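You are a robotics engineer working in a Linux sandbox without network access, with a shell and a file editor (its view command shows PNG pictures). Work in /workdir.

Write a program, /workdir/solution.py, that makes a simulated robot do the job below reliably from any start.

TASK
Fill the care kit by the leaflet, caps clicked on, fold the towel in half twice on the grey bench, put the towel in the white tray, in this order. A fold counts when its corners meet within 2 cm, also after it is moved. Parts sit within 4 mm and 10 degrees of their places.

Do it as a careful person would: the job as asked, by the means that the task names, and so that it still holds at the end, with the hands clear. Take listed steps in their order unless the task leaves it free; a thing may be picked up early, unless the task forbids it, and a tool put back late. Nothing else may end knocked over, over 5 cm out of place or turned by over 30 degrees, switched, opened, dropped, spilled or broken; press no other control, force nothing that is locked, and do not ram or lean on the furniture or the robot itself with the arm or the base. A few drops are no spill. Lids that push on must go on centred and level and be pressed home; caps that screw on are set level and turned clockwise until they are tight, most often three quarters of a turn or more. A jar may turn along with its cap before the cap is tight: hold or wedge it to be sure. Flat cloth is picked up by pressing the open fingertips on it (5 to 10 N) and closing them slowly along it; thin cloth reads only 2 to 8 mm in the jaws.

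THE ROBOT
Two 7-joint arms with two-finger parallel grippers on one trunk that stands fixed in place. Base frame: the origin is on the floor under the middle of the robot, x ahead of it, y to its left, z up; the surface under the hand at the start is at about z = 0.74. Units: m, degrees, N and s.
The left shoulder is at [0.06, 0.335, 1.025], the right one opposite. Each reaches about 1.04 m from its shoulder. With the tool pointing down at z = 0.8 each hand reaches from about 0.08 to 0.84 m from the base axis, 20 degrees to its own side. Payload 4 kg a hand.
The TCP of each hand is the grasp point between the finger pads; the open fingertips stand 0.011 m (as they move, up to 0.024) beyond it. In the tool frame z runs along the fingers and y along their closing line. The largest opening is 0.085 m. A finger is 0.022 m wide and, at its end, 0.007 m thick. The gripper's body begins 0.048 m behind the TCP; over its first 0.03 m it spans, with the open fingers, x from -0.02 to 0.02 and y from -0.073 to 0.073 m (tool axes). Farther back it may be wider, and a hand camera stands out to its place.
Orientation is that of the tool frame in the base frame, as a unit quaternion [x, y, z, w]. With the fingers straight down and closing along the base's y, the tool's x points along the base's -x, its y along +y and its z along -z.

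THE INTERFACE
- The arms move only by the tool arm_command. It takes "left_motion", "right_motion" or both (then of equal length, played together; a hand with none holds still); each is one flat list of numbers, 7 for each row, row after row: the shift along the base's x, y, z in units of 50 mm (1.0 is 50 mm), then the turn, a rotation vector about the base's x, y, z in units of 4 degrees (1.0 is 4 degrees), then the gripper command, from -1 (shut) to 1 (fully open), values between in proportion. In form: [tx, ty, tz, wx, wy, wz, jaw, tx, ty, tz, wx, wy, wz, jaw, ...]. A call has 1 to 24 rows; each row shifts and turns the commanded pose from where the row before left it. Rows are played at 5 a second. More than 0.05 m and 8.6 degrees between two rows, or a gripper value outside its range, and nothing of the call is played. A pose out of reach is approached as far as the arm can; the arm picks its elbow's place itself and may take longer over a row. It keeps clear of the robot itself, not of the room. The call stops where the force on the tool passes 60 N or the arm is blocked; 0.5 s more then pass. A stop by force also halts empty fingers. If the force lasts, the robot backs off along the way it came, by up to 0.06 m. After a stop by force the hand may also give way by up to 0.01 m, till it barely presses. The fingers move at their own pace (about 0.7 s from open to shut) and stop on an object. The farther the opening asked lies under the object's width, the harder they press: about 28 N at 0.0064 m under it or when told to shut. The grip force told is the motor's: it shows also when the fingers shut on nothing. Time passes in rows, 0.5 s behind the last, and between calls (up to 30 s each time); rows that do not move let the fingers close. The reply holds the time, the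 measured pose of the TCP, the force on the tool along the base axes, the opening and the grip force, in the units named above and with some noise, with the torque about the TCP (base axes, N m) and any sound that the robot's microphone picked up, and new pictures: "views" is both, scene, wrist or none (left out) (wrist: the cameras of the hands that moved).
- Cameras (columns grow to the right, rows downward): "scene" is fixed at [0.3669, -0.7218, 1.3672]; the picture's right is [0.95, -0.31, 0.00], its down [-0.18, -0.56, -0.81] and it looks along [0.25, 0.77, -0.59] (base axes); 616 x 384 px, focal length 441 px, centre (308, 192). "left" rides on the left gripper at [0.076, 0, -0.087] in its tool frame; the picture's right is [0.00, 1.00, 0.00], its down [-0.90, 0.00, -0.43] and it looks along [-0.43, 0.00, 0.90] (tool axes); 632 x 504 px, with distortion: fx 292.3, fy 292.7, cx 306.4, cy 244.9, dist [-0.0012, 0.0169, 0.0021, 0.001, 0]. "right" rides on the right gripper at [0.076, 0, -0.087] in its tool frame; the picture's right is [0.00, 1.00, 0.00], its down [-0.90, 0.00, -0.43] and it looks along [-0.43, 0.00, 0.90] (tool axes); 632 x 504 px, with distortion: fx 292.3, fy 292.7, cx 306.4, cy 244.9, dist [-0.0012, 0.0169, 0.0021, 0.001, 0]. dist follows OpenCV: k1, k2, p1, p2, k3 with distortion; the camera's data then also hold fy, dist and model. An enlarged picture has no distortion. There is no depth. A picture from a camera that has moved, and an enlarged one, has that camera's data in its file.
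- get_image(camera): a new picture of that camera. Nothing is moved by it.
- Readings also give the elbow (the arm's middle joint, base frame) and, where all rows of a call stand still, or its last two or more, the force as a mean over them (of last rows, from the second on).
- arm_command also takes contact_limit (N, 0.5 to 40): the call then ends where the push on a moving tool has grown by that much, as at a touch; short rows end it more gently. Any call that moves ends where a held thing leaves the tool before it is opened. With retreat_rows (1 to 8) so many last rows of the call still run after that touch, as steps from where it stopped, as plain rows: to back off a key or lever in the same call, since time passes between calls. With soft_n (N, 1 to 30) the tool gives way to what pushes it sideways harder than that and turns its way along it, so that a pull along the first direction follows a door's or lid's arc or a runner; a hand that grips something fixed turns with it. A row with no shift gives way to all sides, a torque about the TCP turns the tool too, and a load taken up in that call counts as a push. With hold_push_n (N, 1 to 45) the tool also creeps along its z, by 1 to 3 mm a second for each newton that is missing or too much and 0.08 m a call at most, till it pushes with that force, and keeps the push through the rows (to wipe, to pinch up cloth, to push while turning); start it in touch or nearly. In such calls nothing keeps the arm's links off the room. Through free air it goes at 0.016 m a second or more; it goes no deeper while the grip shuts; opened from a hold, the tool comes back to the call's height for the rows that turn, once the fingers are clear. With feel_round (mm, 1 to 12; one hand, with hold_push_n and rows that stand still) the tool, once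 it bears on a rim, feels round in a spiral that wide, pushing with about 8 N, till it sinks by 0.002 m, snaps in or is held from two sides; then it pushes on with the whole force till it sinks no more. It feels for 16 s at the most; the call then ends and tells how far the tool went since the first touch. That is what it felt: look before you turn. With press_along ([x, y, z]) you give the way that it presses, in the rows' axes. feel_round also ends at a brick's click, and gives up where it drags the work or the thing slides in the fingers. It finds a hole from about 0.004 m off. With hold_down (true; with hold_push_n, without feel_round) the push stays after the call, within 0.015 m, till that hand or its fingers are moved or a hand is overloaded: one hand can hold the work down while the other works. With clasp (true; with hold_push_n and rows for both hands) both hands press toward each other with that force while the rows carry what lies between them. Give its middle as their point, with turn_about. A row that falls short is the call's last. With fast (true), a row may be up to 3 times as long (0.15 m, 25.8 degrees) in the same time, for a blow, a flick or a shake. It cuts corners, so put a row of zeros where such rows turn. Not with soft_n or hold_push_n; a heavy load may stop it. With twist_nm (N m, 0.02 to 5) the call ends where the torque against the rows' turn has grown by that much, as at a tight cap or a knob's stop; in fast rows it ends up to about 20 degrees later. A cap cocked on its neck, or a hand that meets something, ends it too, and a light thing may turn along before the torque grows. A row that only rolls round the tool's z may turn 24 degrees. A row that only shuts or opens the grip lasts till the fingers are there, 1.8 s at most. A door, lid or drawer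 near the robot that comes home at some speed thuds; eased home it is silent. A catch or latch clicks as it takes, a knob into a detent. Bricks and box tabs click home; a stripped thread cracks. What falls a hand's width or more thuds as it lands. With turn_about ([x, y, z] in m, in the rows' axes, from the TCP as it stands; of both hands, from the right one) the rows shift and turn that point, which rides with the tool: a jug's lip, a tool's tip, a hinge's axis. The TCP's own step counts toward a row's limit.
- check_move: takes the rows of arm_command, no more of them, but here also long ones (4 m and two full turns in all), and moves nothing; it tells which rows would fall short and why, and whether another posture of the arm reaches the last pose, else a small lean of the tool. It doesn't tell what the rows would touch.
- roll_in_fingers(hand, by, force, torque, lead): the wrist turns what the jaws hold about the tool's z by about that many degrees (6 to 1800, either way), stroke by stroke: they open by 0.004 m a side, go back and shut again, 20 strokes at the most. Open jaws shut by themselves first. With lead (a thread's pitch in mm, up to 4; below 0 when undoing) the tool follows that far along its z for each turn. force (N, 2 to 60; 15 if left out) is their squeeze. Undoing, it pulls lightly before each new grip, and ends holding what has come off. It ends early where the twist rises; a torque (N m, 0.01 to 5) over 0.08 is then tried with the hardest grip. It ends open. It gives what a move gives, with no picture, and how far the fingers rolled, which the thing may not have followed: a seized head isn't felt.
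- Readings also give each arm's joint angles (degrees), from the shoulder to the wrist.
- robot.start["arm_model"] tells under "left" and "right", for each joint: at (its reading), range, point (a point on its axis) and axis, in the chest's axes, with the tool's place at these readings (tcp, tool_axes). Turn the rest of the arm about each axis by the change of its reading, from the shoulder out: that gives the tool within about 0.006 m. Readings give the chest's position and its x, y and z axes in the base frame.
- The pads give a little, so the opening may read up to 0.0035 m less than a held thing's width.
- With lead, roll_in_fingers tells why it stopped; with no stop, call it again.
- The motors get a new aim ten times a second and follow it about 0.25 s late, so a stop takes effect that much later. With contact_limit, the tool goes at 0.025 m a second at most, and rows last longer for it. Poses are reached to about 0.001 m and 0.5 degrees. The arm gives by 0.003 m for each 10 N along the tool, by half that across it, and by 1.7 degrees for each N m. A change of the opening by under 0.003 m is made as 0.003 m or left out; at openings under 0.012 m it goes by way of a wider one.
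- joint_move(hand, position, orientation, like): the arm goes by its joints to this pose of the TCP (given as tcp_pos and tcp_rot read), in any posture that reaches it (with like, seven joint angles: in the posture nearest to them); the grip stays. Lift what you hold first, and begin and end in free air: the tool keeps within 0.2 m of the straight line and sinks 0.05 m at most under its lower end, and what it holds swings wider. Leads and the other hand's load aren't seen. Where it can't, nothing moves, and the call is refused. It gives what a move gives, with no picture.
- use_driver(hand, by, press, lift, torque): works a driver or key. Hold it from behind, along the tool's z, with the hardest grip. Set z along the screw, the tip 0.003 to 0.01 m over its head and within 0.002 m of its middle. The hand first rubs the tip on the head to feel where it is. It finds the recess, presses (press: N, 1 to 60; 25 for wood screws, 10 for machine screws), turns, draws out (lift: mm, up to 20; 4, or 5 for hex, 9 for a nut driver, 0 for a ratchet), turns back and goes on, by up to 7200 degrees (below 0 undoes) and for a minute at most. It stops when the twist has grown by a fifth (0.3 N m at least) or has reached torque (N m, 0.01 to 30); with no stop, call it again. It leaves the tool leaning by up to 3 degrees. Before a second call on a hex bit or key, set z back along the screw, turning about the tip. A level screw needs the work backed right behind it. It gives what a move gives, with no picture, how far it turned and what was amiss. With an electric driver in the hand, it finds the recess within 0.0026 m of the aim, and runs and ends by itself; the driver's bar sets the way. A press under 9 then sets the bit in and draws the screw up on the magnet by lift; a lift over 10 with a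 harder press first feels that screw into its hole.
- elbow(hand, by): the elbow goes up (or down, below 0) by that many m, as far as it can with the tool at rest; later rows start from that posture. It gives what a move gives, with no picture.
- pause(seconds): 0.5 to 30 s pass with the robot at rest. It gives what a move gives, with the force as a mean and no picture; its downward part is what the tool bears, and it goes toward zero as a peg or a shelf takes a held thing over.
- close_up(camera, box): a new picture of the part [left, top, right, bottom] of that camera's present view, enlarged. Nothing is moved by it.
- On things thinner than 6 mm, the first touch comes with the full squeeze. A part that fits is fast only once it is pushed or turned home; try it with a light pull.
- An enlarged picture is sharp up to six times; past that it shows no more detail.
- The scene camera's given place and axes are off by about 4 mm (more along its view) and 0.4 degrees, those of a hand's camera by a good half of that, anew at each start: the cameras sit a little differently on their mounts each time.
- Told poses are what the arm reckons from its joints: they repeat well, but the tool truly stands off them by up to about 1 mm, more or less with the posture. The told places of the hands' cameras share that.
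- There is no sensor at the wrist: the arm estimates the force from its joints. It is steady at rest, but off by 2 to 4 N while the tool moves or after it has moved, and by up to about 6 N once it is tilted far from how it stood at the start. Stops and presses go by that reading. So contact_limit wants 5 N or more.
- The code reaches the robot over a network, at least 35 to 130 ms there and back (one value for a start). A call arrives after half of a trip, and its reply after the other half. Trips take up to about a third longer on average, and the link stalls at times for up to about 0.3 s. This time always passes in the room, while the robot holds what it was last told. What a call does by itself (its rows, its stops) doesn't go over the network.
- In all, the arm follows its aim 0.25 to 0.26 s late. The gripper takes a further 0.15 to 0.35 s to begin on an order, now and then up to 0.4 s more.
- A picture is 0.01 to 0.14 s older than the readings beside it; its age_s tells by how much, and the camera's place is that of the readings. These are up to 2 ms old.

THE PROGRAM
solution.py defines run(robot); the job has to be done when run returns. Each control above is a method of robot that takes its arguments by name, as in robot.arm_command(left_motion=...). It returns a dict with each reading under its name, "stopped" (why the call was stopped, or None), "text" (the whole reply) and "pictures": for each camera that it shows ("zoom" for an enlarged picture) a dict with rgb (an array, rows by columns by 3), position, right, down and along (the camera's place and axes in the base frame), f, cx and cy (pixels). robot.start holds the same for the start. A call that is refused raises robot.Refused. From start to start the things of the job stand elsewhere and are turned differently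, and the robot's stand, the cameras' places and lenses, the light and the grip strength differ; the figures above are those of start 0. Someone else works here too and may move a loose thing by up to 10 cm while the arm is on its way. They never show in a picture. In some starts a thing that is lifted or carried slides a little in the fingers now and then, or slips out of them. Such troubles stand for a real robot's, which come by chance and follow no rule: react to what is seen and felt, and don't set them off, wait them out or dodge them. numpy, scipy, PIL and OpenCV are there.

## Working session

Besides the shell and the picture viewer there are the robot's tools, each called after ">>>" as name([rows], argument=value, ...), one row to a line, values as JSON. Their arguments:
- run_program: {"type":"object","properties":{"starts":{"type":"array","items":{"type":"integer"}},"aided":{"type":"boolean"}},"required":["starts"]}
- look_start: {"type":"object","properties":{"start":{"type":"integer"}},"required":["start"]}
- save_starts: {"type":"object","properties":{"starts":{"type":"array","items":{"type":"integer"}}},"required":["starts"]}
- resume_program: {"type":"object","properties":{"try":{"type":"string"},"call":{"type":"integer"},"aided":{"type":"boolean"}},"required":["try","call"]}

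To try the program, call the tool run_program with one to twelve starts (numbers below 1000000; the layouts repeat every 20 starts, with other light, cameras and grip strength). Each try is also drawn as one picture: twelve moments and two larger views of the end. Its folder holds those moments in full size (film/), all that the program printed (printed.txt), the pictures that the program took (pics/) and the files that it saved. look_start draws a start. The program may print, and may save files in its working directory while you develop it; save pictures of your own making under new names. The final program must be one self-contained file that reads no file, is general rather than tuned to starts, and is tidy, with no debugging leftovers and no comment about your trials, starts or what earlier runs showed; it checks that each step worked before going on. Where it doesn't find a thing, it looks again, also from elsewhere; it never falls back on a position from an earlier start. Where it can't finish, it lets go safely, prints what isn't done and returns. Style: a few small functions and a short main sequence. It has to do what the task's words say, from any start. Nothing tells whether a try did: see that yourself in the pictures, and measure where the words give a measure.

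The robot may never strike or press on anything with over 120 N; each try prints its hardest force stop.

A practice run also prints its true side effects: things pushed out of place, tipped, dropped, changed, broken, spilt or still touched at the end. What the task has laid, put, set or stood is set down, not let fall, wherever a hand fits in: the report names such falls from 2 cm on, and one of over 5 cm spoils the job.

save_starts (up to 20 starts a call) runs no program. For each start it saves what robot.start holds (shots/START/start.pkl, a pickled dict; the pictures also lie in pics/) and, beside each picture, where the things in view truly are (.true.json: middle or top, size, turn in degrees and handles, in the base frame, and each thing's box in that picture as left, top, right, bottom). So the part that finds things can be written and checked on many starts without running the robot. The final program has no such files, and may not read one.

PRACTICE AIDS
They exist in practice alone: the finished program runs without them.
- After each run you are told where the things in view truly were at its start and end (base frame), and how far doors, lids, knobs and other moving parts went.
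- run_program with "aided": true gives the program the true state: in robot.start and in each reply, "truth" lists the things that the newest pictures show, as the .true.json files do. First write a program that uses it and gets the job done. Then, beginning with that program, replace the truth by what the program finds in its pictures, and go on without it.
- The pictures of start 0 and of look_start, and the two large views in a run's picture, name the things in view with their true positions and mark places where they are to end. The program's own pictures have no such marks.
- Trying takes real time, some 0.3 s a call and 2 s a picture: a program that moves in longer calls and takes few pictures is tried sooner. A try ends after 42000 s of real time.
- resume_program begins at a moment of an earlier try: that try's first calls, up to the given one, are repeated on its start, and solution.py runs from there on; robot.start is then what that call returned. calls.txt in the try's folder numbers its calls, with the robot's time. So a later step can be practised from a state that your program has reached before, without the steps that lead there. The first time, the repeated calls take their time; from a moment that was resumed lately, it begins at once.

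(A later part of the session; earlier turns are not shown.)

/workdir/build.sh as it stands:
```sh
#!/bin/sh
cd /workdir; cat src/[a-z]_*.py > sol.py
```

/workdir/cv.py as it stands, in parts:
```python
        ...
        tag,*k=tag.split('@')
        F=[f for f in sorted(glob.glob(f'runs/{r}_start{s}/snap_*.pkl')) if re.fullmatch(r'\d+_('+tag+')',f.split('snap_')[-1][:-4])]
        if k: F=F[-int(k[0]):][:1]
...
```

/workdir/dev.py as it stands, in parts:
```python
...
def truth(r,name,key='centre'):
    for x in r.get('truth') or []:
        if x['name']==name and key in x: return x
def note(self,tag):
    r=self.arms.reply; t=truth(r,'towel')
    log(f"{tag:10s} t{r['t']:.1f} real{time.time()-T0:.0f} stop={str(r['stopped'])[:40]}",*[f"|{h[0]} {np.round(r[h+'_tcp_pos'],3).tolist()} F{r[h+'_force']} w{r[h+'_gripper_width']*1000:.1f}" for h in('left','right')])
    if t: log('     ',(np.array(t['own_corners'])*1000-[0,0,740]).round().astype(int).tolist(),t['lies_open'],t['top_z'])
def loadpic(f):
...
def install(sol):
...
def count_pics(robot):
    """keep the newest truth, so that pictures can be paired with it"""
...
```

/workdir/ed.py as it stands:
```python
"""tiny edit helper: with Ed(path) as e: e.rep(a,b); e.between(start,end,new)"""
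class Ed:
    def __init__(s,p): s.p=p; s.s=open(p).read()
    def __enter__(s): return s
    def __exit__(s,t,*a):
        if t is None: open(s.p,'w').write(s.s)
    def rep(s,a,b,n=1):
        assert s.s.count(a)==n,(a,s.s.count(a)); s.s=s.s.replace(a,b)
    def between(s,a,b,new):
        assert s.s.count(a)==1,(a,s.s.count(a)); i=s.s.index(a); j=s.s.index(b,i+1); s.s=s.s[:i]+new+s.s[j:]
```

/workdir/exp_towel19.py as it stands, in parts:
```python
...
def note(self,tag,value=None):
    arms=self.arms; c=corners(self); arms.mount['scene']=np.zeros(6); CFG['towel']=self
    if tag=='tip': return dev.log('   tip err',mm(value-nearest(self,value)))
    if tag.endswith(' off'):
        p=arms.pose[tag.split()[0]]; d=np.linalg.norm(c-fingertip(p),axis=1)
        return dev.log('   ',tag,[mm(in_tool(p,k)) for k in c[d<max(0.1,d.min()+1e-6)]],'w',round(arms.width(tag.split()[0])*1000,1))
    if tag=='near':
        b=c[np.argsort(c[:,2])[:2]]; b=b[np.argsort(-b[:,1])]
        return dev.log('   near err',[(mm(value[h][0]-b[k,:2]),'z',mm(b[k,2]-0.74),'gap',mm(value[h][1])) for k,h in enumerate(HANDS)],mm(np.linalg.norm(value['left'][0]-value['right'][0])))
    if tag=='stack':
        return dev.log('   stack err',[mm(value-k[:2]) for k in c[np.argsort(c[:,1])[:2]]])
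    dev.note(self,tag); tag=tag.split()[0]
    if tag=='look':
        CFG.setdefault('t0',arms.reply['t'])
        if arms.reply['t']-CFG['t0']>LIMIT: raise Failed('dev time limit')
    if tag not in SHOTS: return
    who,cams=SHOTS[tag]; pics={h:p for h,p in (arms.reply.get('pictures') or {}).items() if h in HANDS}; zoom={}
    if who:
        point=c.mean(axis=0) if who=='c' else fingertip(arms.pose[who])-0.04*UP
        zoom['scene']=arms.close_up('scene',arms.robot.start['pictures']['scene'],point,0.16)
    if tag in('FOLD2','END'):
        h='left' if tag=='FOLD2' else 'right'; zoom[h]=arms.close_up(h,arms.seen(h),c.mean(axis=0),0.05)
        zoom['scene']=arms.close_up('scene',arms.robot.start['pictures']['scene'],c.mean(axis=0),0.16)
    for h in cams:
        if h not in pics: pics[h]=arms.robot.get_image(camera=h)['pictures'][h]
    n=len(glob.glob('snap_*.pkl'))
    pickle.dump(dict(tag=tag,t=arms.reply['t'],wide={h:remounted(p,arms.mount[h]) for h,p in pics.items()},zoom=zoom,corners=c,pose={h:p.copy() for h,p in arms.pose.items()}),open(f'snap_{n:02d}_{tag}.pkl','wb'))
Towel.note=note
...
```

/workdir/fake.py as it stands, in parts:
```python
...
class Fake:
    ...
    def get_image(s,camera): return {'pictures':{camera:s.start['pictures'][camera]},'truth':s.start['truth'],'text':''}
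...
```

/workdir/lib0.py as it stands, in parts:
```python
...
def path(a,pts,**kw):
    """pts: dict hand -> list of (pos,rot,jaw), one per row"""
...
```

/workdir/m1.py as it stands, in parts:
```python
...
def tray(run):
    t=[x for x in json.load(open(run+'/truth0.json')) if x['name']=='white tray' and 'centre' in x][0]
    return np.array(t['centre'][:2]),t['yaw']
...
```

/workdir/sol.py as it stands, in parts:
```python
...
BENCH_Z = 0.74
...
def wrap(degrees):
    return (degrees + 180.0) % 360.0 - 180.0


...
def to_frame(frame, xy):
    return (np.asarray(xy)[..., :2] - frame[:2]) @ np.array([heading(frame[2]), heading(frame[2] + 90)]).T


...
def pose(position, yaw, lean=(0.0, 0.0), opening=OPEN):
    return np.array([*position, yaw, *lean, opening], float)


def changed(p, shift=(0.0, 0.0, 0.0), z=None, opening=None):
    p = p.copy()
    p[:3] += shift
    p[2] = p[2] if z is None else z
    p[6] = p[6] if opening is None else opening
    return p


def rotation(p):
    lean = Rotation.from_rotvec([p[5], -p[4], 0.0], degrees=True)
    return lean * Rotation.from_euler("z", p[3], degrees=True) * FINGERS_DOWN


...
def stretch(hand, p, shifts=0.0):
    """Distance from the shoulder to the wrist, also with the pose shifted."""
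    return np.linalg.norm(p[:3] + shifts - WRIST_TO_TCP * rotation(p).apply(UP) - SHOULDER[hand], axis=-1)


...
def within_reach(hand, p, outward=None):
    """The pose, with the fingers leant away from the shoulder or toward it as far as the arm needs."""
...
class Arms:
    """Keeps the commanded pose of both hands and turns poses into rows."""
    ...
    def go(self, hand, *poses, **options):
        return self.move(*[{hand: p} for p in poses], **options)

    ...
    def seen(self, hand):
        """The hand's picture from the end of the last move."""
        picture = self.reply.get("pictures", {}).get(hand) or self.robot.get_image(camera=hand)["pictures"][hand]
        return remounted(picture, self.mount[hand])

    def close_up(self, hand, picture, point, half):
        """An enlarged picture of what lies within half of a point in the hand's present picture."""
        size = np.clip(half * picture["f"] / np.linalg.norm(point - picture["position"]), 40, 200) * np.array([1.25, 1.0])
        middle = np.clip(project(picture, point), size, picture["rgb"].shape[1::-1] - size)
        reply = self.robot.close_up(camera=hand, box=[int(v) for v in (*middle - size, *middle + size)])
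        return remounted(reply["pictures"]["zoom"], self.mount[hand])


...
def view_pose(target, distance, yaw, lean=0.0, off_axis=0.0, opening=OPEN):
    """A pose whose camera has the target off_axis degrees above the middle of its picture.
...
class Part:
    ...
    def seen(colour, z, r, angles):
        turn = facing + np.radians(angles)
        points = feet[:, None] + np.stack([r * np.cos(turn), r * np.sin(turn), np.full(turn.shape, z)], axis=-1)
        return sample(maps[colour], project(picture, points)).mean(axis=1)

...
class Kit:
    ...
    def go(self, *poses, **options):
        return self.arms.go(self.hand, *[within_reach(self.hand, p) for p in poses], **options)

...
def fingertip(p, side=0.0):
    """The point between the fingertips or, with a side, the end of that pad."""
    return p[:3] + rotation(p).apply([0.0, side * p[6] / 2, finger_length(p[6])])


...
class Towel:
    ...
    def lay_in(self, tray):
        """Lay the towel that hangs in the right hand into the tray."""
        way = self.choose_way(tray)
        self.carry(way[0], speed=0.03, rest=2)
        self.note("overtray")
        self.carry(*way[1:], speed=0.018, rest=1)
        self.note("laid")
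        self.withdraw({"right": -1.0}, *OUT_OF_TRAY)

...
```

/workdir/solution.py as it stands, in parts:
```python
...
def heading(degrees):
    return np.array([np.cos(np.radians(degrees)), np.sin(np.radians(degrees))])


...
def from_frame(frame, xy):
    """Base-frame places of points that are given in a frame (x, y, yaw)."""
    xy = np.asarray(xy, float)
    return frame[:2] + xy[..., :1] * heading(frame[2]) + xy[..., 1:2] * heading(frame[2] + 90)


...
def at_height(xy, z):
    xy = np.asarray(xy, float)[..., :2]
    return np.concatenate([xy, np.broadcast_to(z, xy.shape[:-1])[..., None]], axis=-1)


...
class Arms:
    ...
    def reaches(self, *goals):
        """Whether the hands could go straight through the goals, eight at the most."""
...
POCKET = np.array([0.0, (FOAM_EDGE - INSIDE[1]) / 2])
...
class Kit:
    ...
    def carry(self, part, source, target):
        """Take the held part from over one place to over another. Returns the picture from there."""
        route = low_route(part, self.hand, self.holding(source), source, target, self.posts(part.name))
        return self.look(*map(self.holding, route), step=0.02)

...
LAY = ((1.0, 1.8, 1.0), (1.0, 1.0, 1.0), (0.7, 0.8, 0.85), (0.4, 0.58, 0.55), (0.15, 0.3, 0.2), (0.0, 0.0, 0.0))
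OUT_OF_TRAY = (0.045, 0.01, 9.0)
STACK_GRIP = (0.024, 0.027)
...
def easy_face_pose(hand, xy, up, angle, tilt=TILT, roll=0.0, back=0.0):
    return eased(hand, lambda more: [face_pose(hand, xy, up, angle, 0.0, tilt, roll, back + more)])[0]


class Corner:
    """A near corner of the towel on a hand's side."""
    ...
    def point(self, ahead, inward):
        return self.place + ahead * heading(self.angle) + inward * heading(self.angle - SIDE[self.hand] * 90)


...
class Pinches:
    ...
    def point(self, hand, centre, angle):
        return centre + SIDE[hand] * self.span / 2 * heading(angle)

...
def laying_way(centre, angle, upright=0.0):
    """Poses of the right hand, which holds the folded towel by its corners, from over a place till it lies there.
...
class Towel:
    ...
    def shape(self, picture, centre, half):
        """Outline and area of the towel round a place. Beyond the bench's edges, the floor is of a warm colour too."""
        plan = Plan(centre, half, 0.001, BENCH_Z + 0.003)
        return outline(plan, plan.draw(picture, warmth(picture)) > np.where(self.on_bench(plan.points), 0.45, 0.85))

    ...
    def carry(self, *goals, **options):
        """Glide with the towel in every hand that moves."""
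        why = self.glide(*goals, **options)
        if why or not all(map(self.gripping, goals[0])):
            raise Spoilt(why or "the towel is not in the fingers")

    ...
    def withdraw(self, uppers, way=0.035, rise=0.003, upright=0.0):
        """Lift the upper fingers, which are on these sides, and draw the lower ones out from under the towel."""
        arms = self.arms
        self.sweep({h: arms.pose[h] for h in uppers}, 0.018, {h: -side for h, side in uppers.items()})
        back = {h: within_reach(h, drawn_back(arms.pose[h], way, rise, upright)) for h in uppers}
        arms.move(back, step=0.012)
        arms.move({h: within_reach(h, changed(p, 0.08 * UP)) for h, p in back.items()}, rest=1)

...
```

View /workdir/viz/a.png

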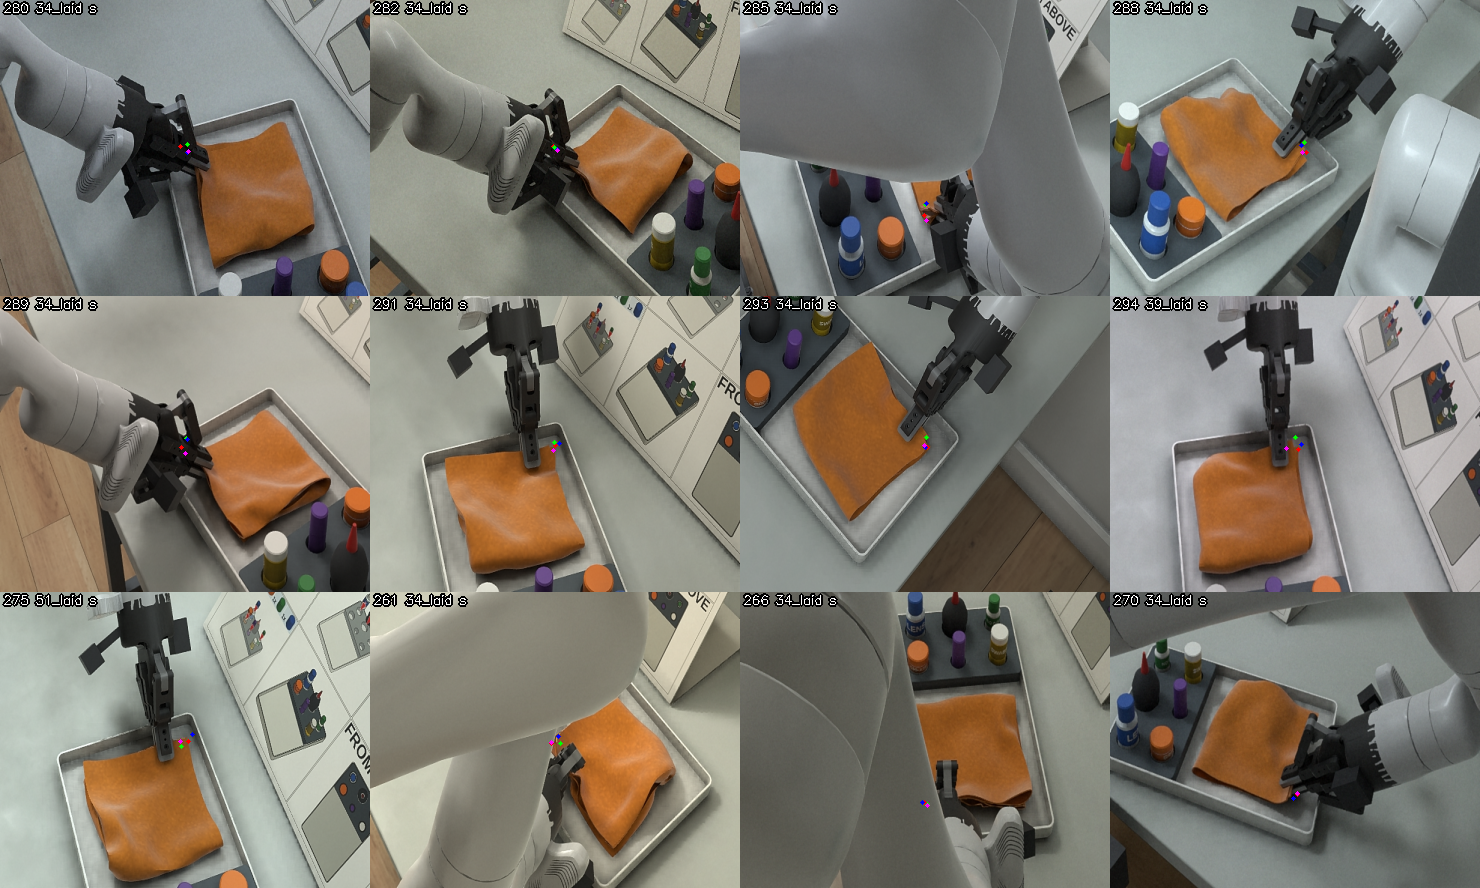

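```bash
cd /workdir; tail -12 runs/063_start303/calls.txt; cat > exp_lay.py <<'E'
import sys; sys.path.insert(0,'/workdir')
import os, sol, dev, json, pickle, glob, copy
from sol import *
dev.install(sol)
TRAYS={303:((0.532,-0.418,-14.),.348,.314),316:((0.533,-0.291,-146.),.348,.314),306:((0.565,-0.218,-14.),.348,.464)}
def corners(self):
    t=dev.truth(self.arms.reply,'towel') or dev.PICS.get('truth')
    return np.array(t['own_corners'])
def note(self,tag,value=None):
    arms=self.arms; c=corners(self); arms.mount['scene']=np.zeros(6)
    d=np.linalg.norm(c[:,None]-c,axis=-1).max()
    print(tag,'z',((c[[3,0,1,2],2]-0.74)*1000).round().tolist(),'rel',(to_frame(np.r_[c[3,:2],self.angle],c[:3])*1000).round().tolist(),'max',round(d*1000))
    if tag not in SHOTS: return
    zoom={'scene':arms.close_up('scene',SCENE,c.mean(axis=0),0.16)}
    n=len(glob.glob('snap_*.pkl'))
    pickle.dump(dict(tag=tag,t=arms.reply['t'],wide={},zoom=zoom,corners=c,pose={h:p.copy() for h,p in arms.pose.items()}),open(f'snap_{n:02d}_{tag}.pkl','wb'))
SHOTS=('overtray','laid','off')
Towel.note=note
def side_view(towel,tag):
    """the right camera looks at the corners from low down"""
    arms=towel.arms; c=corners(towel); m=c.mean(axis=0)
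    yaw=towel.angle+180+90
    yaw=arms.pose['right'][3]+wrap(yaw-arms.pose['right'][3])
    p=within_reach('right',view_pose(m,0.24,yaw,35,14))
    arms.go('right',changed(arms.pose['right'],z=BENCH_Z+0.17),changed(p,z=BENCH_Z+0.17),p,rest=1,views='wrist')
    zoom={'right':arms.close_up('right',arms.seen('right'),m,0.08)}
    n=len(glob.glob('snap_*.pkl'))
    pickle.dump(dict(tag=tag,t=arms.reply['t'],wide={},zoom=zoom,corners=corners(towel),pose={}),open(f'snap_{n:02d}_{tag}.pkl','wb'))
    note(towel,tag)
def run(robot):
    global SCENE
    dev.count_pics(robot)
    arms=Arms(robot); arms.pose['right'][6]=0.0
    SCENE=robot.get_image(camera='scene')['pictures']['scene']
    towel=Towel(arms); tray,towel.front,towel.left=TRAYS[int(os.getcwd().split('start')[-1].split('_')[0])]; tray=np.array(tray)
    real=sol.laying_way
    def lw(centre,angle,upright=0.0):
        towel.angle=angle; return real(centre,angle,upright)
    sol.laying_way=lw
    exec(open('/workdir/variant.py').read(),globals(),dict(towel=towel,tray=tray,arms=arms))
E
cat > variant.py <<'E'
towel.lay_in(tray)
side_view(towel,'side')
E
./build.sh; cp exp_lay.py solution.py; python3 - <<'E'
import sol,numpy as np
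p=sol.view_pose(np.array([.44,-.51,.755]),0.24,-14+270,35,14); print(p, sol.fingertip(p), sol.stretch('right',p), p[:3]+sol.rotation(p).apply(sol.CAMERA_IN_TOOL))
p=sol.view_pose(np.array([.44,-.51,.755]),0.24,-14+180,35,14); print(p, sol.fingertip(p), sol.stretch('right',p), p[:3]+sol.rotation(p).apply(sol.CAMERA_IN_TOOL))
p=sol.view_pose(np.array([.44,-.51,.755]),0.24,-14+180,-45,14); print(p, sol.fingertip(p), sol.stretch('right',p), p[:3]+sol.rotation(p).apply(sol.CAMERA_IN_TOOL))
p=sol.view_pose(np.array([.44,-.51,.755]),0.24,-14+270,60,14); print(p, sol.fingertip(p), sol.stretch('right',p), p[:3]+sol.rotation(p).apply(sol.CAMERA_IN_TOOL))
E
```

```text
257 576.2 s arm_command
258 577.5 s arm_command
259 578.8 s arm_command
260 580.1 s arm_command
261 580.2 s check_move
262 585.5 s arm_command
263 590.9 s arm_command
264 592.4 s arm_command
265 593.8 s arm_command
266 594.9 s arm_command
267 595.6 s arm_command
268 597.4 s arm_command
[ 4.13859327e-01 -6.14844511e-01  8.60236381e-01  2.56000000e+02
  8.46726635e+00  3.39603504e+01  8.50000000e-02] [ 0.41538767 -0.60871468  0.85121407] 0.5560715811356588 [ 0.41684813 -0.60285708  0.97509442]
[ 3.35155489e-01 -4.83859327e-01  8.60236381e-01  1.66000000e+02
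  3.39603504e+01 -8.46726635e+00  8.50000000e-02] [ 0.34128532 -0.48538767  0.85121407] 0.17230022560683766 [ 0.34714292 -0.48684813  0.97509442]
[ 5.22353066e-01 -5.30532925e-01  8.79686702e-01  1.66000000e+02
 -4.36633077e+01  1.08864853e+01  8.50000000e-02] [ 0.51479619 -0.52864879  0.87189848] 0.7231382036262568 [ 0.6341878  -0.55841646  0.88746488]
[ 4.05549073e-01 -6.48175121e-01  8.04710881e-01  2.56000000e+02
  1.45153137e+01  5.82177436e+01  8.50000000e-02] [ 0.40785666 -0.63891988  0.79920378] 0.6419461550259975 [ 0.39651469 -0.68441005  0.91402881]
```

```bash
cd /workdir; sed -i 's/yaw=towel.angle+180+90/yaw=towel.angle+90/; s/view_pose(m,0.24,yaw,35,14)/view_pose(m,0.22,yaw,-50,10)/' exp_lay.py; cp exp_lay.py solution.py; python3 - <<'E'
import sol,numpy as np
p=sol.view_pose(np.array([.44,-.51,.755]),0.22,76,-50,10); print(p, sol.fingertip(p), sol.stretch('right',p), p[:3]+sol.rotation(p).apply(sol.CAMERA_IN_TOOL))
E
```

```text
[ 0.41951073 -0.59217799  0.84852937 76.         12.09609478 48.51478631
  0.085     ] [ 0.42155191 -0.58399125  0.84144958] 0.5740311469127514 [ 0.3915693  -0.70424494  0.84623251]
```

>>> resume_program(try="063_start303", call=260, aided=true)

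```text
start 303: the program ran to its end; ended at 599 s after 12 calls; force stops 0; side effects: none; picture: runs/064_start303/film.png
truly, at the start (base frame, m): white tray middle [0.532, -0.418, 0.751], turned -14.0 degrees; lens mist bottle middle [0.591, -0.428, 0.781], turned -14.0 degrees; black dust blower middle [0.48, -0.403, 0.79], turned -14.0 degrees; anti-fog dropper middle [0.46, -0.46, 0.774], turned -14.0 degrees; seal grease pot middle [0.518, -0.474, 0.761], turned -14.0 degrees; purple lens brush middle [0.577, -0.489, 0.773], turned -14.0 degrees; yellow swab tube middle [0.54, -0.416, 0.775], turned -14.0 degrees; blue mist cap middle [0.441, -0.513, 0.756], turned -14.0 degrees; green dropper cap middle [0.571, -0.545, 0.754], turned -14.0 degrees; orange grease lid middle [0.487, -0.524, 0.749], turned -14.0 degrees; purple brush cap middle [0.532, -0.535, 0.757], turned -14.0 degrees; towel middle [0.608, 0.062, 0.767], its own corners [[0.701, 0.018, 0.741], [0.673, 0.116, 0.741], [0.528, 0.081, 0.741], [0.565, -0.004, 0.741]], 29% lying open; grey bench top [0.748, -0.336, 0.74], turned 90.0 degrees; white tray top [0.519, -0.471, 0.744], turned -14.0 degrees; teal t-shirt middle [0.757, -0.856, 0.772], its own corners (two of the hem, then the upper outer ends) [[0.743, -0.771, 0.742], [0.761, -0.848, 0.741], [0.659, -0.904, 0.741], [0.831, -0.799, 0.741]], the middle of its top edge [0.729, -0.946, 0.742], 21% lying open
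truly, at the end (base frame, m): white tray middle [0.532, -0.418, 0.751], turned -14.0 degrees; lens mist bottle middle [0.5, -0.283, 0.783], turned -14.0 degrees; black dust blower middle [0.561, -0.298, 0.792], turned -13.0 degrees; anti-fog dropper middle [0.625, -0.312, 0.776], turned -14.0 degrees; seal grease pot middle [0.487, -0.334, 0.763], turned -14.0 degrees; purple lens brush middle [0.549, -0.351, 0.775], turned -14.0 degrees; yellow swab tube middle [0.611, -0.364, 0.777], turned -14.0 degrees; blue mist cap middle [0.5, -0.283, 0.812], turned -14.0 degrees; green dropper cap middle [0.625, -0.312, 0.8], turned -14.0 degrees; orange grease lid middle [0.487, -0.334, 0.78], turned -14.0 degrees; purple brush cap middle [0.549, -0.351, 0.795], turned -14.0 degrees; towel middle [0.52, -0.467, 0.757], its own corners [[0.435, -0.513, 0.76], [0.443, -0.503, 0.765], [0.437, -0.512, 0.765], [0.443, -0.517, 0.748]], 25% lying open; grey bench top [0.748, -0.336, 0.74], turned 90.0 degrees; white tray top [0.519, -0.471, 0.744], turned -14.0 degrees; teal t-shirt middle [0.757, -0.856, 0.772], its own corners (two of the hem, then the upper outer ends) [[0.743, -0.771, 0.742], [0.761, -0.848, 0.741], [0.659, -0.904, 0.741], [0.831, -0.799, 0.741]], the middle of its top edge [0.729, -0.946, 0.742], 21% lying open
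overtray z [305.0, 307.0, 294.0, 307.0] rel [[5.0, 3.0], [8.0, 7.0], [8.0, 2.0]] max 15
laid z [12.0, 25.0, 18.0, 27.0] rel [[-9.0, 7.0], [0.0, 16.0], [-7.0, 7.0]] max 18
off z [8.0, 20.0, 25.0, 25.0] rel [[-9.0, 2.0], [-3.0, 14.0], [-7.0, 3.0]] max 22
side z [8.0, 20.0, 25.0, 25.0] rel [[-9.0, 2.0], [-3.0, 14.0], [-7.0, 3.0]] max 22
```

```bash
cd /workdir; python3 z2.py 2 700 '064_303:.*:scene,right'
```

```text
4
```

View /workdir/viz/a.png

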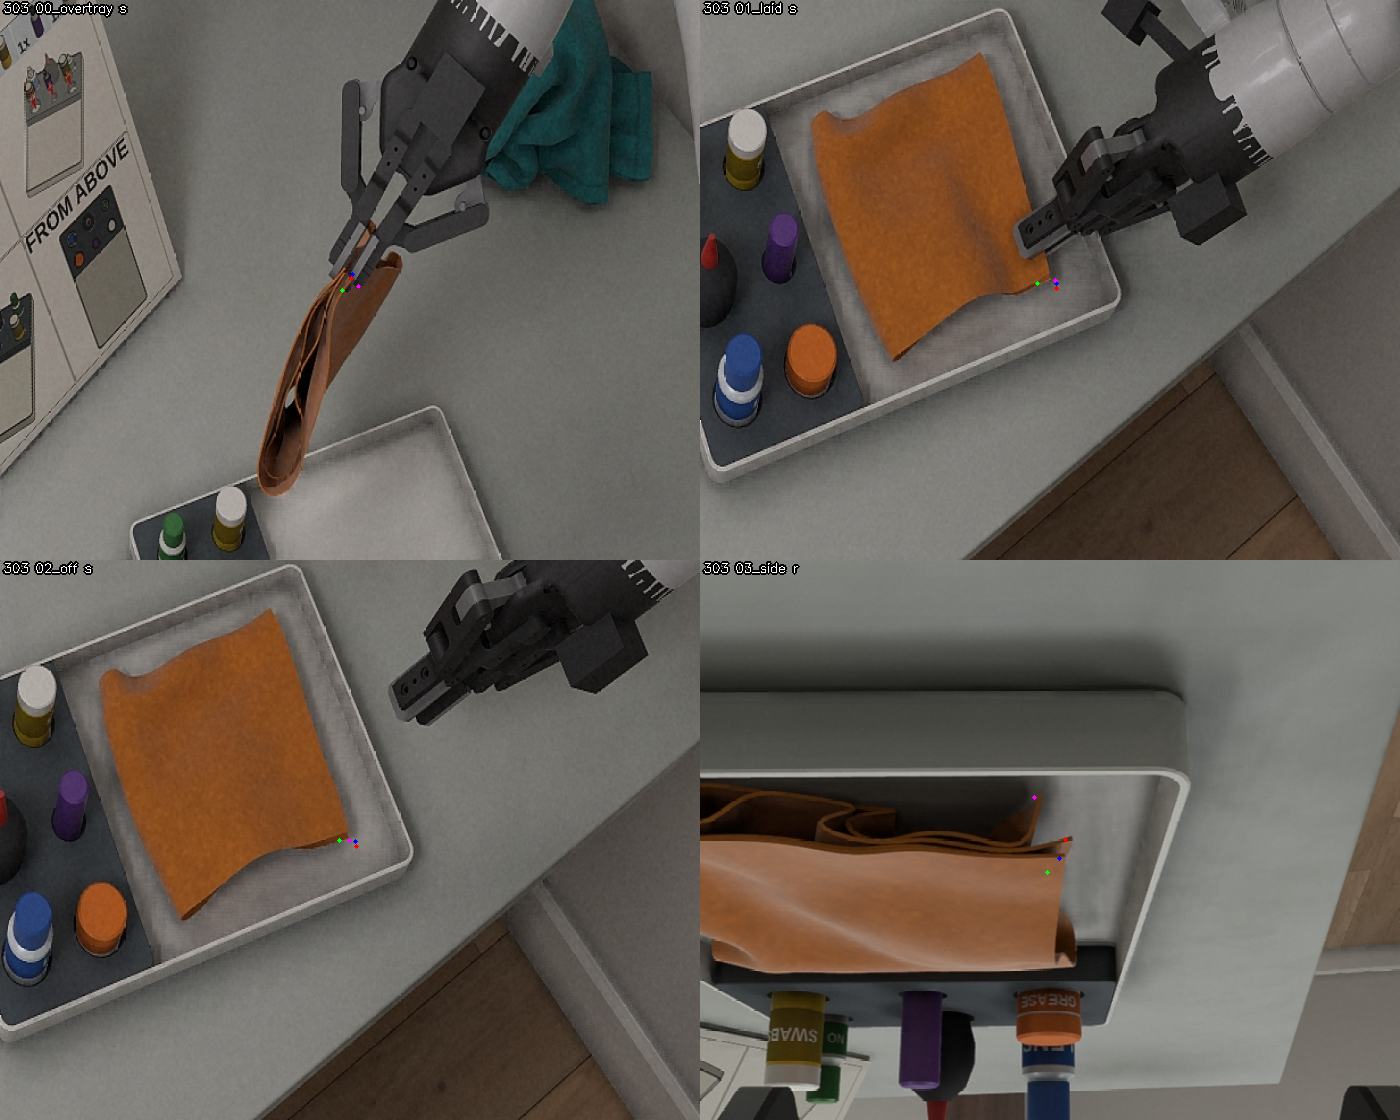

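```bash
cd /workdir; python3 - <<'E'
from ed import Ed
with Ed('exp_lay.py') as e:
    e.between("    real=sol.laying_way","    exec(open","""    V=dict(length=0.158,end=0.1,lay=LAY,high=0.017,tilt=48,turn=3,shift=[0.005,-0.007],skew=0)
    def lw(centre,angle,upright=0.0):
        towel.angle=angle
        centre, angle = from_frame(np.r_[centre, angle], V['shift']), angle - V['turn']
        end = Corner("right", centre - V['end'] * heading(angle + 45), angle).point(*STACK_GRIP)
        return [easy_face_pose("right", end + V['length'] * along * heading(angle + 45 + V['skew']), V['high'] + (0.164-V['high']) * rise, angle + 45 * turned,
                           V['tilt'] + (45-V['tilt']) * turned - upright * (0.3 + 0.7 * turned), 90 * turned) for along, rise, turned in V['lay']]
    sol.laying_way=lw
""")
    e.rep("dict(towel=towel,tray=tray,arms=arms))","dict(towel=towel,tray=tray,arms=arms,V=V))\n    print('centre',(to_frame(np.r_[from_frame(tray,POCKET),towel.angle],np.array([dev.truth(arms.reply,'towel')['centre'],*corners(towel)]))*1000).round().tolist())")
E
cat > variant.py <<'E'
V.update(length=0.183,end=0.106)
towel.lay_in(tray)
side_view(towel,'side')
E
cp exp_lay.py solution.py
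```

```text
(no output)
```

>>> resume_program(try="063_start303", call=260, aided=true)

```text
start 303: the program ran to its end; ended at 599 s after 13 calls; force stops 0; side effects: none; picture: runs/065_start303/film.png
truly, at the start (base frame, m): white tray middle [0.532, -0.418, 0.751], turned -14.0 degrees; lens mist bottle middle [0.591, -0.428, 0.781], turned -14.0 degrees; black dust blower middle [0.48, -0.403, 0.79], turned -14.0 degrees; anti-fog dropper middle [0.46, -0.46, 0.774], turned -14.0 degrees; seal grease pot middle [0.518, -0.474, 0.761], turned -14.0 degrees; purple lens brush middle [0.577, -0.489, 0.773], turned -14.0 degrees; yellow swab tube middle [0.54, -0.416, 0.775], turned -14.0 degrees; blue mist cap middle [0.441, -0.513, 0.756], turned -14.0 degrees; green dropper cap middle [0.571, -0.545, 0.754], turned -14.0 degrees; orange grease lid middle [0.487, -0.524, 0.749], turned -14.0 degrees; purple brush cap middle [0.532, -0.535, 0.757], turned -14.0 degrees; towel middle [0.608, 0.062, 0.767], its own corners [[0.701, 0.018, 0.741], [0.673, 0.116, 0.741], [0.528, 0.081, 0.741], [0.565, -0.004, 0.741]], 29% lying open; grey bench top [0.748, -0.336, 0.74], turned 90.0 degrees; white tray top [0.519, -0.471, 0.744], turned -14.0 degrees; teal t-shirt middle [0.757, -0.856, 0.772], its own corners (two of the hem, then the upper outer ends) [[0.743, -0.771, 0.742], [0.761, -0.848, 0.741], [0.659, -0.904, 0.741], [0.831, -0.799, 0.741]], the middle of its top edge [0.729, -0.946, 0.742], 21% lying open
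truly, at the end (base frame, m): white tray middle [0.532, -0.418, 0.751], turned -14.0 degrees; lens mist bottle middle [0.5, -0.283, 0.783], turned -14.0 degrees; black dust blower middle [0.561, -0.298, 0.792], turned -13.0 degrees; anti-fog dropper middle [0.625, -0.312, 0.776], turned -14.0 degrees; seal grease pot middle [0.487, -0.334, 0.763], turned -14.0 degrees; purple lens brush middle [0.549, -0.351, 0.775], turned -14.0 degrees; yellow swab tube middle [0.611, -0.364, 0.777], turned -14.0 degrees; blue mist cap middle [0.5, -0.283, 0.812], turned -14.0 degrees; green dropper cap middle [0.625, -0.312, 0.8], turned -14.0 degrees; orange grease lid middle [0.487, -0.334, 0.78], turned -14.0 degrees; purple brush cap middle [0.549, -0.351, 0.795], turned -14.0 degrees; towel middle [0.524, -0.479, 0.75], its own corners [[0.43, -0.516, 0.746], [0.438, -0.507, 0.754], [0.432, -0.512, 0.755], [0.431, -0.517, 0.745]], 26% lying open; grey bench top [0.748, -0.336, 0.74], turned 90.0 degrees; white tray top [0.519, -0.471, 0.744], turned -14.0 degrees; teal t-shirt middle [0.757, -0.856, 0.772], its own corners (two of the hem, then the upper outer ends) [[0.743, -0.771, 0.742], [0.761, -0.848, 0.741], [0.659, -0.904, 0.741], [0.831, -0.799, 0.741]], the middle of its top edge [0.729, -0.946, 0.742], 21% lying open
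overtray z [304.0, 306.0, 293.0, 306.0] rel [[5.0, 2.0], [8.0, 7.0], [8.0, 1.0]] max 15
laid z [16.0, 24.0, 18.0, 27.0] rel [[-2.0, 4.0], [6.0, 12.0], [0.0, 3.0]] max 14
off z [5.0, 6.0, 14.0, 15.0] rel [[-1.0, 1.0], [4.0, 11.0], [-0.0, 5.0]] max 15
side z [5.0, 6.0, 14.0, 15.0] rel [[-1.0, 1.0], [4.0, 11.0], [-0.0, 5.0]] max 15
centre [[7.0, -6.0], [-75.0, -65.0], [-70.0, -54.0], [-74.0, -60.0], [-74.0, -65.0]]
```

```bash
cd /workdir; python3 z2.py 3 500 '065_303:laid|off|side:scene,right'
```

```text
3
```

View /workdir/viz/a.png

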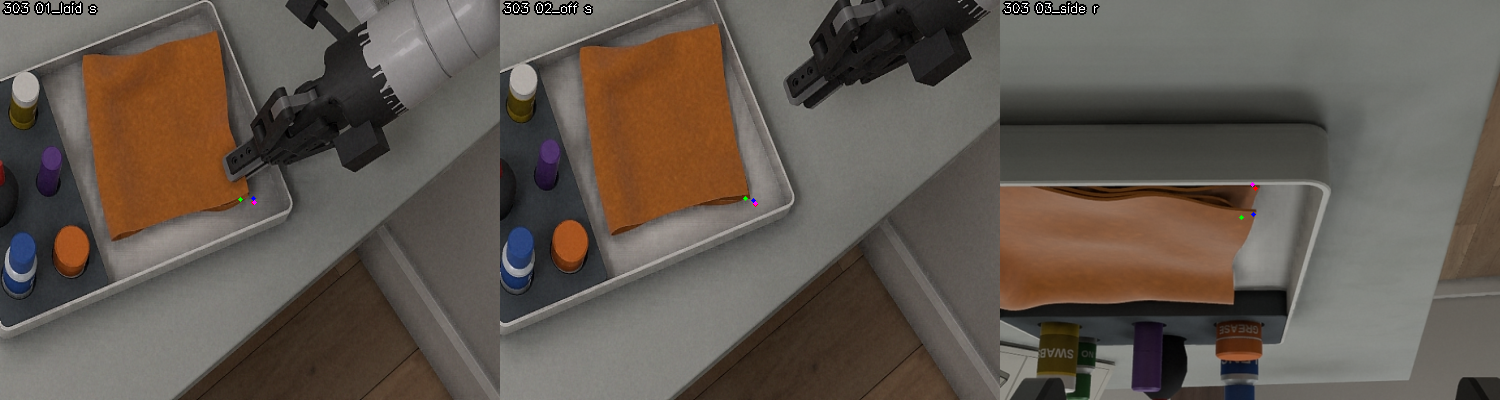

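```bash
cd /workdir; cat >> exp_lay.py <<'E'
def fit(towel,tray):
    arms, centre = towel.arms, from_frame(tray, POCKET)
    arms.go("right", within_reach("right", changed(arms.pose["right"], z=BENCH_Z + 0.17)))
    view = view_pose(at_height(centre, BENCH_Z), 0.3, arms.pose["right"][3], 0, 20)
    arms.go("right", within_reach("right", view), rest=1, views="wrist")
    points, area = towel.shape(arms.seen("right"), centre, 0.14)
    q=to_frame(np.r_[centre,towel.angle],points)*1000; r=cv2.minAreaRect(q.astype(np.float32))
    print('extent',q.min(0).round(),q.max(0).round(),'rect',np.round(r[0]),np.round(r[1]),round((r[2]+45)%90-45))
E
cat > variant.py <<'E'
V.update(length=0.183,end=0.104,turn=-3,shift=[0.0,0.0])
towel.lay_in(tray)
fit(towel,tray)
E
cp exp_lay.py solution.py
```

```text
(no output)
```

>>> resume_program(try="063_start303", call=260, aided=true)

```text
start 303: the program ran to its end; ended at 598 s after 13 calls; force stops 0; side effects: none; picture: runs/066_start303/film.png
truly, at the start (base frame, m): white tray middle [0.532, -0.418, 0.751], turned -14.0 degrees; lens mist bottle middle [0.591, -0.428, 0.781], turned -14.0 degrees; black dust blower middle [0.48, -0.403, 0.79], turned -14.0 degrees; anti-fog dropper middle [0.46, -0.46, 0.774], turned -14.0 degrees; seal grease pot middle [0.518, -0.474, 0.761], turned -14.0 degrees; purple lens brush middle [0.577, -0.489, 0.773], turned -14.0 degrees; yellow swab tube middle [0.54, -0.416, 0.775], turned -14.0 degrees; blue mist cap middle [0.441, -0.513, 0.756], turned -14.0 degrees; green dropper cap middle [0.571, -0.545, 0.754], turned -14.0 degrees; orange grease lid middle [0.487, -0.524, 0.749], turned -14.0 degrees; purple brush cap middle [0.532, -0.535, 0.757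], turned -14.0 degrees; towel middle [0.608, 0.062, 0.767], its own corners [[0.701, 0.018, 0.741], [0.673, 0.116, 0.741], [0.528, 0.081, 0.741], [0.565, -0.004, 0.741]], 29% lying open; grey bench top [0.748, -0.336, 0.74], turned 90.0 degrees; white tray top [0.519, -0.471, 0.744], turned -14.0 degrees; teal t-shirt middle [0.757, -0.856, 0.772], its own corners (two of the hem, then the upper outer ends) [[0.743, -0.771, 0.742], [0.761, -0.848, 0.741], [0.659, -0.904, 0.741], [0.831, -0.799, 0.741]], the middle of its top edge [0.729, -0.946, 0.742], 21% lying open
truly, at the end (base frame, m): white tray middle [0.532, -0.418, 0.751], turned -14.0 degrees; lens mist bottle middle [0.5, -0.283, 0.783], turned -14.0 degrees; black dust blower middle [0.561, -0.298, 0.792], turned -13.0 degrees; anti-fog dropper middle [0.625, -0.312, 0.776], turned -14.0 degrees; seal grease pot middle [0.487, -0.334, 0.763], turned -14.0 degrees; purple lens brush middle [0.544, -0.354, 0.776], turned -17.0 degrees; yellow swab tube middle [0.611, -0.364, 0.777], turned -14.0 degrees; blue mist cap middle [0.5, -0.283, 0.812], turned -14.0 degrees; green dropper cap middle [0.625, -0.312, 0.8], turned -14.0 degrees; orange grease lid middle [0.487, -0.334, 0.78], turned -14.0 degrees; purple brush cap middle [0.54, -0.356, 0.796], turned -16.0 degrees; towel middle [0.517, -0.464, 0.751], its own corners [[0.432, -0.518, 0.747], [0.44, -0.509, 0.754], [0.435, -0.516, 0.754], [0.433, -0.519, 0.745]], 27% lying open; grey bench top [0.748, -0.336, 0.74], turned 90.0 degrees; white tray top [0.519, -0.471, 0.744], turned -14.0 degrees
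overtray z [304.0, 307.0, 294.0, 307.0] rel [[5.0, 2.0], [7.0, 7.0], [7.0, 1.0]] max 14
laid z [17.0, 25.0, 18.0, 27.0] rel [[-3.0, 4.0], [4.0, 13.0], [-1.0, 4.0]] max 14
off z [5.0, 7.0, 14.0, 14.0] rel [[-1.0, 1.0], [4.0, 11.0], [1.0, 3.0]] max 15
extent [-89. -74.] [78. 84.] rect [-5.  4.] [163. 160.] 2
centre [[-3.0, 7.0], [-73.0, -66.0], [-67.0, -55.0], [-70.0, -63.0], [-72.0, -67.0]]
```

```bash
cd /workdir; python3 - <<'E'
from ed import Ed
with Ed('exp_lay.py') as e:
    e.rep("angle + 45 * turned,\n","angle + 45 * turned + tw,\n")
    e.rep("for along, rise, turned in V['lay']]","for (along, rise, turned), tw in zip(V['lay'],V['twist'])]")
    e.rep("skew=0)","skew=0,twist=[0]*9)")
    e.rep("SHOTS=('overtray','laid','off')","SHOTS=('mid','laid')")
    e.rep("    print('centre',","    print('parts',[(t['name'][:8],t['tilt']) for t in arms.reply['truth'] if t.get('tilt',0)>1 and t['name']!='towel'])\n    print('centre',")
open('exp_lay.py','a').write('''
def lay(towel,tray,side,stops=(1,2,3)):
    way=[{'right':p} for p in sol.laying_way(from_frame(tray,POCKET),tray[2]+side)]
    print('reach',towel.arms.reaches(*way))
    towel.carry(way[0], speed=0.03, rest=2); k=1
    for s in stops:
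        towel.carry(*way[k:s+1],speed=0.018); towel.note('mid'); k=s+1
    towel.carry(*way[k:], speed=0.018, rest=1)
    towel.note("laid")
    towel.withdraw({"right": -1.0}, *OUT_OF_TRAY)
''')
E
cat > variant.py <<'E'
V.update(length=0.18,end=0.108,turn=0,shift=[0.002,-0.002],twist=[28,28,20,6,0,0],high=0.02)
lay(towel,tray,0)
fit(towel,tray)
E
cp exp_lay.py solution.py
```

```text
(no output)
```

>>> resume_program(try="063_start303", call=260, aided=true)

```text
start 303: the program crashed; ended at 586 s after 4 calls; force stops 0; side effects: dry towel is still touched; picture: runs/067_start303/film.png
truly, at the start (base frame, m): white tray middle [0.532, -0.418, 0.751], turned -14.0 degrees; lens mist bottle middle [0.591, -0.428, 0.781], turned -14.0 degrees; black dust blower middle [0.48, -0.403, 0.79], turned -14.0 degrees; anti-fog dropper middle [0.46, -0.46, 0.774], turned -14.0 degrees; seal grease pot middle [0.518, -0.474, 0.761], turned -14.0 degrees; purple lens brush middle [0.577, -0.489, 0.773], turned -14.0 degrees; yellow swab tube middle [0.54, -0.416, 0.775], turned -14.0 degrees; blue mist cap middle [0.441, -0.513, 0.756], turned -14.0 degrees; green dropper cap middle [0.571, -0.545, 0.754], turned -14.0 degrees; orange grease lid middle [0.487, -0.524, 0.749], turned -14.0 degrees; purple brush cap middle [0.532, -0.535, 0.757], turned -14.0 degrees; towel middle [0.608, 0.062, 0.767], its own corners [[0.701, 0.018, 0.741], [0.673, 0.116, 0.741], [0.528, 0.081, 0.741], [0.565, -0.004, 0.741]], 29% lying open; grey bench top [0.748, -0.336, 0.74], turned 90.0 degrees; white tray top [0.519, -0.471, 0.744], turned -14.0 degrees; teal t-shirt middle [0.757, -0.856, 0.772], its own corners (two of the hem, then the upper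 outer ends) [[0.743, -0.771, 0.742], [0.761, -0.848, 0.741], [0.659, -0.904, 0.741], [0.831, -0.799, 0.741]], the middle of its top edge [0.729, -0.946, 0.742], 21% lying open
truly, at the end (base frame, m): white tray middle [0.532, -0.418, 0.751], turned -14.0 degrees; lens mist bottle middle [0.5, -0.283, 0.783], turned -14.0 degrees; black dust blower middle [0.561, -0.298, 0.792], turned -13.0 degrees; anti-fog dropper middle [0.625, -0.312, 0.776], turned -14.0 degrees; purple lens brush middle [0.549, -0.351, 0.775], turned -14.0 degrees; yellow swab tube middle [0.611, -0.364, 0.777], turned -14.0 degrees; blue mist cap middle [0.5, -0.283, 0.812], turned -14.0 degrees; green dropper cap middle [0.625, -0.312, 0.8], turned -14.0 degrees; orange grease lid middle [0.487, -0.334, 0.78], turned -14.0 degrees; purple brush cap middle [0.549, -0.351, 0.795], turned -14.0 degrees; towel middle [0.57, -0.263, 0.955], its own corners [[0.558, -0.252, 1.054], [0.558, -0.252, 1.04], [0.561, -0.254, 1.053], [0.553, -0.256, 1.053]], 10% lying open; grey bench top [0.748, -0.336, 0.74], turned 90.0 degrees; white tray top [0.519, -0.471, 0.744], turned -14.0 degrees; care kit leaflet middle [0.871, -0.231, 0.873], turned -77.0 degrees
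reach False
Traceback (most recent call last):
  File "solution.py", line 44, in run
    exec(open('/workdir/variant.py').read(),globals(),dict(towel=towel,tray=tray,arms=arms,V=V))
    ~~~~^^^^^^^^^^^^^^^^^^^^^^^^^^^^^^^^^^^^^^^^^^^^^^^^^^^^^^^^^^^^^^^^^^^^^^^^^^^^^^^^^^^^^^^^
  File "<string>", line 2, in <module>
  File "solution.py", line 59, in lay
    towel.carry(way[0], speed=0.03, rest=2); k=1
    ~~~~~~~~~~~^^^^^^^^^^^^^^^^^^^^^^^^^^^^
  File "/workdir/sol.py", line 1368, in carry
    raise Spoilt(why or "the towel is not in the fingers")
sol.Spoilt: the arm fell short
```

```bash
cd /workdir; python3 z2.py 4 380 '067_303:.*:scene'
```

```text
Traceback (most recent call last):
  File "/workdir/z2.py", line 22, in <module>
    cv2.imwrite('viz/a.png',np.vstack([np.hstack(tiles[i:i+cols]) for i in range(0,len(tiles),cols)]))
                            ~~~~~~~~~^^^^^^^^^^^^^^^^^^^^^^^^^^^^^^^^^^^^^^^^^^^^^^^^^^^^^^^^^^^^^^^^
ValueError: need at least one array to concatenate
```

View /workdir/viz/a.png

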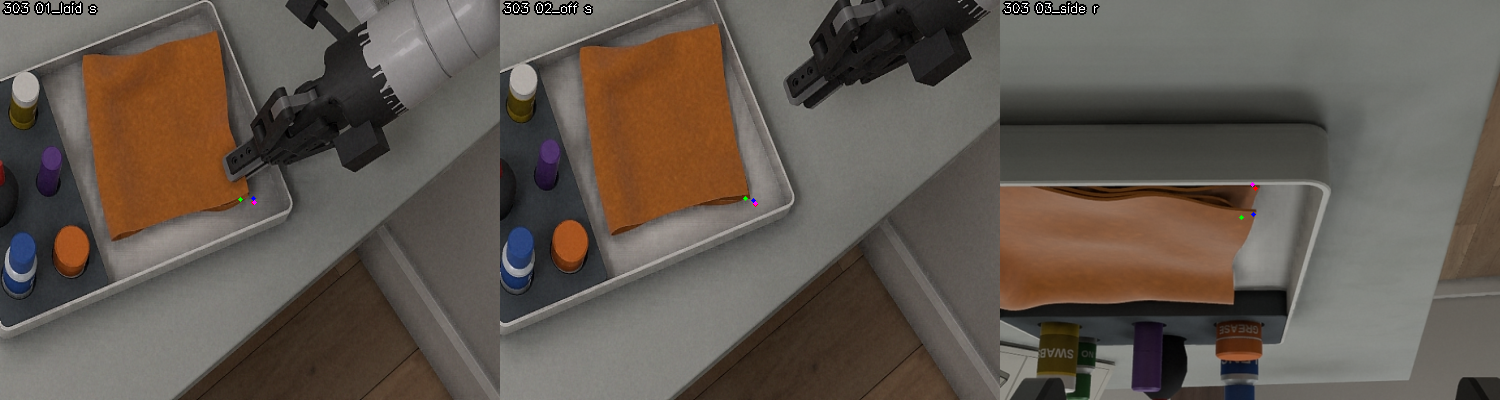

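```bash
cd /workdir; python3 - <<'E'
from ed import Ed
with Ed('exp_lay.py') as e:
    e.between("        centre, angle = from_frame","    sol.laying_way=lw","""        land,stop=from_frame(np.r_[centre, angle],np.array([V['land'],V['stop']])/1000); angle+=V['hand']
        return [easy_face_pose("right", stop+along*(land-stop), V['high'] + (0.164-V['high']) * rise, angle + 45 * turned + tw,
                           V['tilt'] + (45-V['tilt']) * turned - upright * (0.3 + 0.7 * turned), 90 * turned) for (along, rise, turned), tw in zip(V['lay'],V['twist'])]
""")
E
cat > variant.py <<'E'
V.update(land=(84,60),stop=(-56,-53),hand=2,high=0.022)
lay(towel,tray,0)
fit(towel,tray)
E
cp exp_lay.py solution.py; grep -o '"name": "care kit leaflet"[^}]*' shots/3/pics/000_scene.true.json | head -2; python3 -c "
import json
for c in('scene','left','right'):
  print([(t['centre'],t['yaw']) for t in json.load(open(f'shots/3/pics/000_{c}.true.json'))['things'] if 'leaflet' in t['name']])"
```

```text
[]
[]
[]
```

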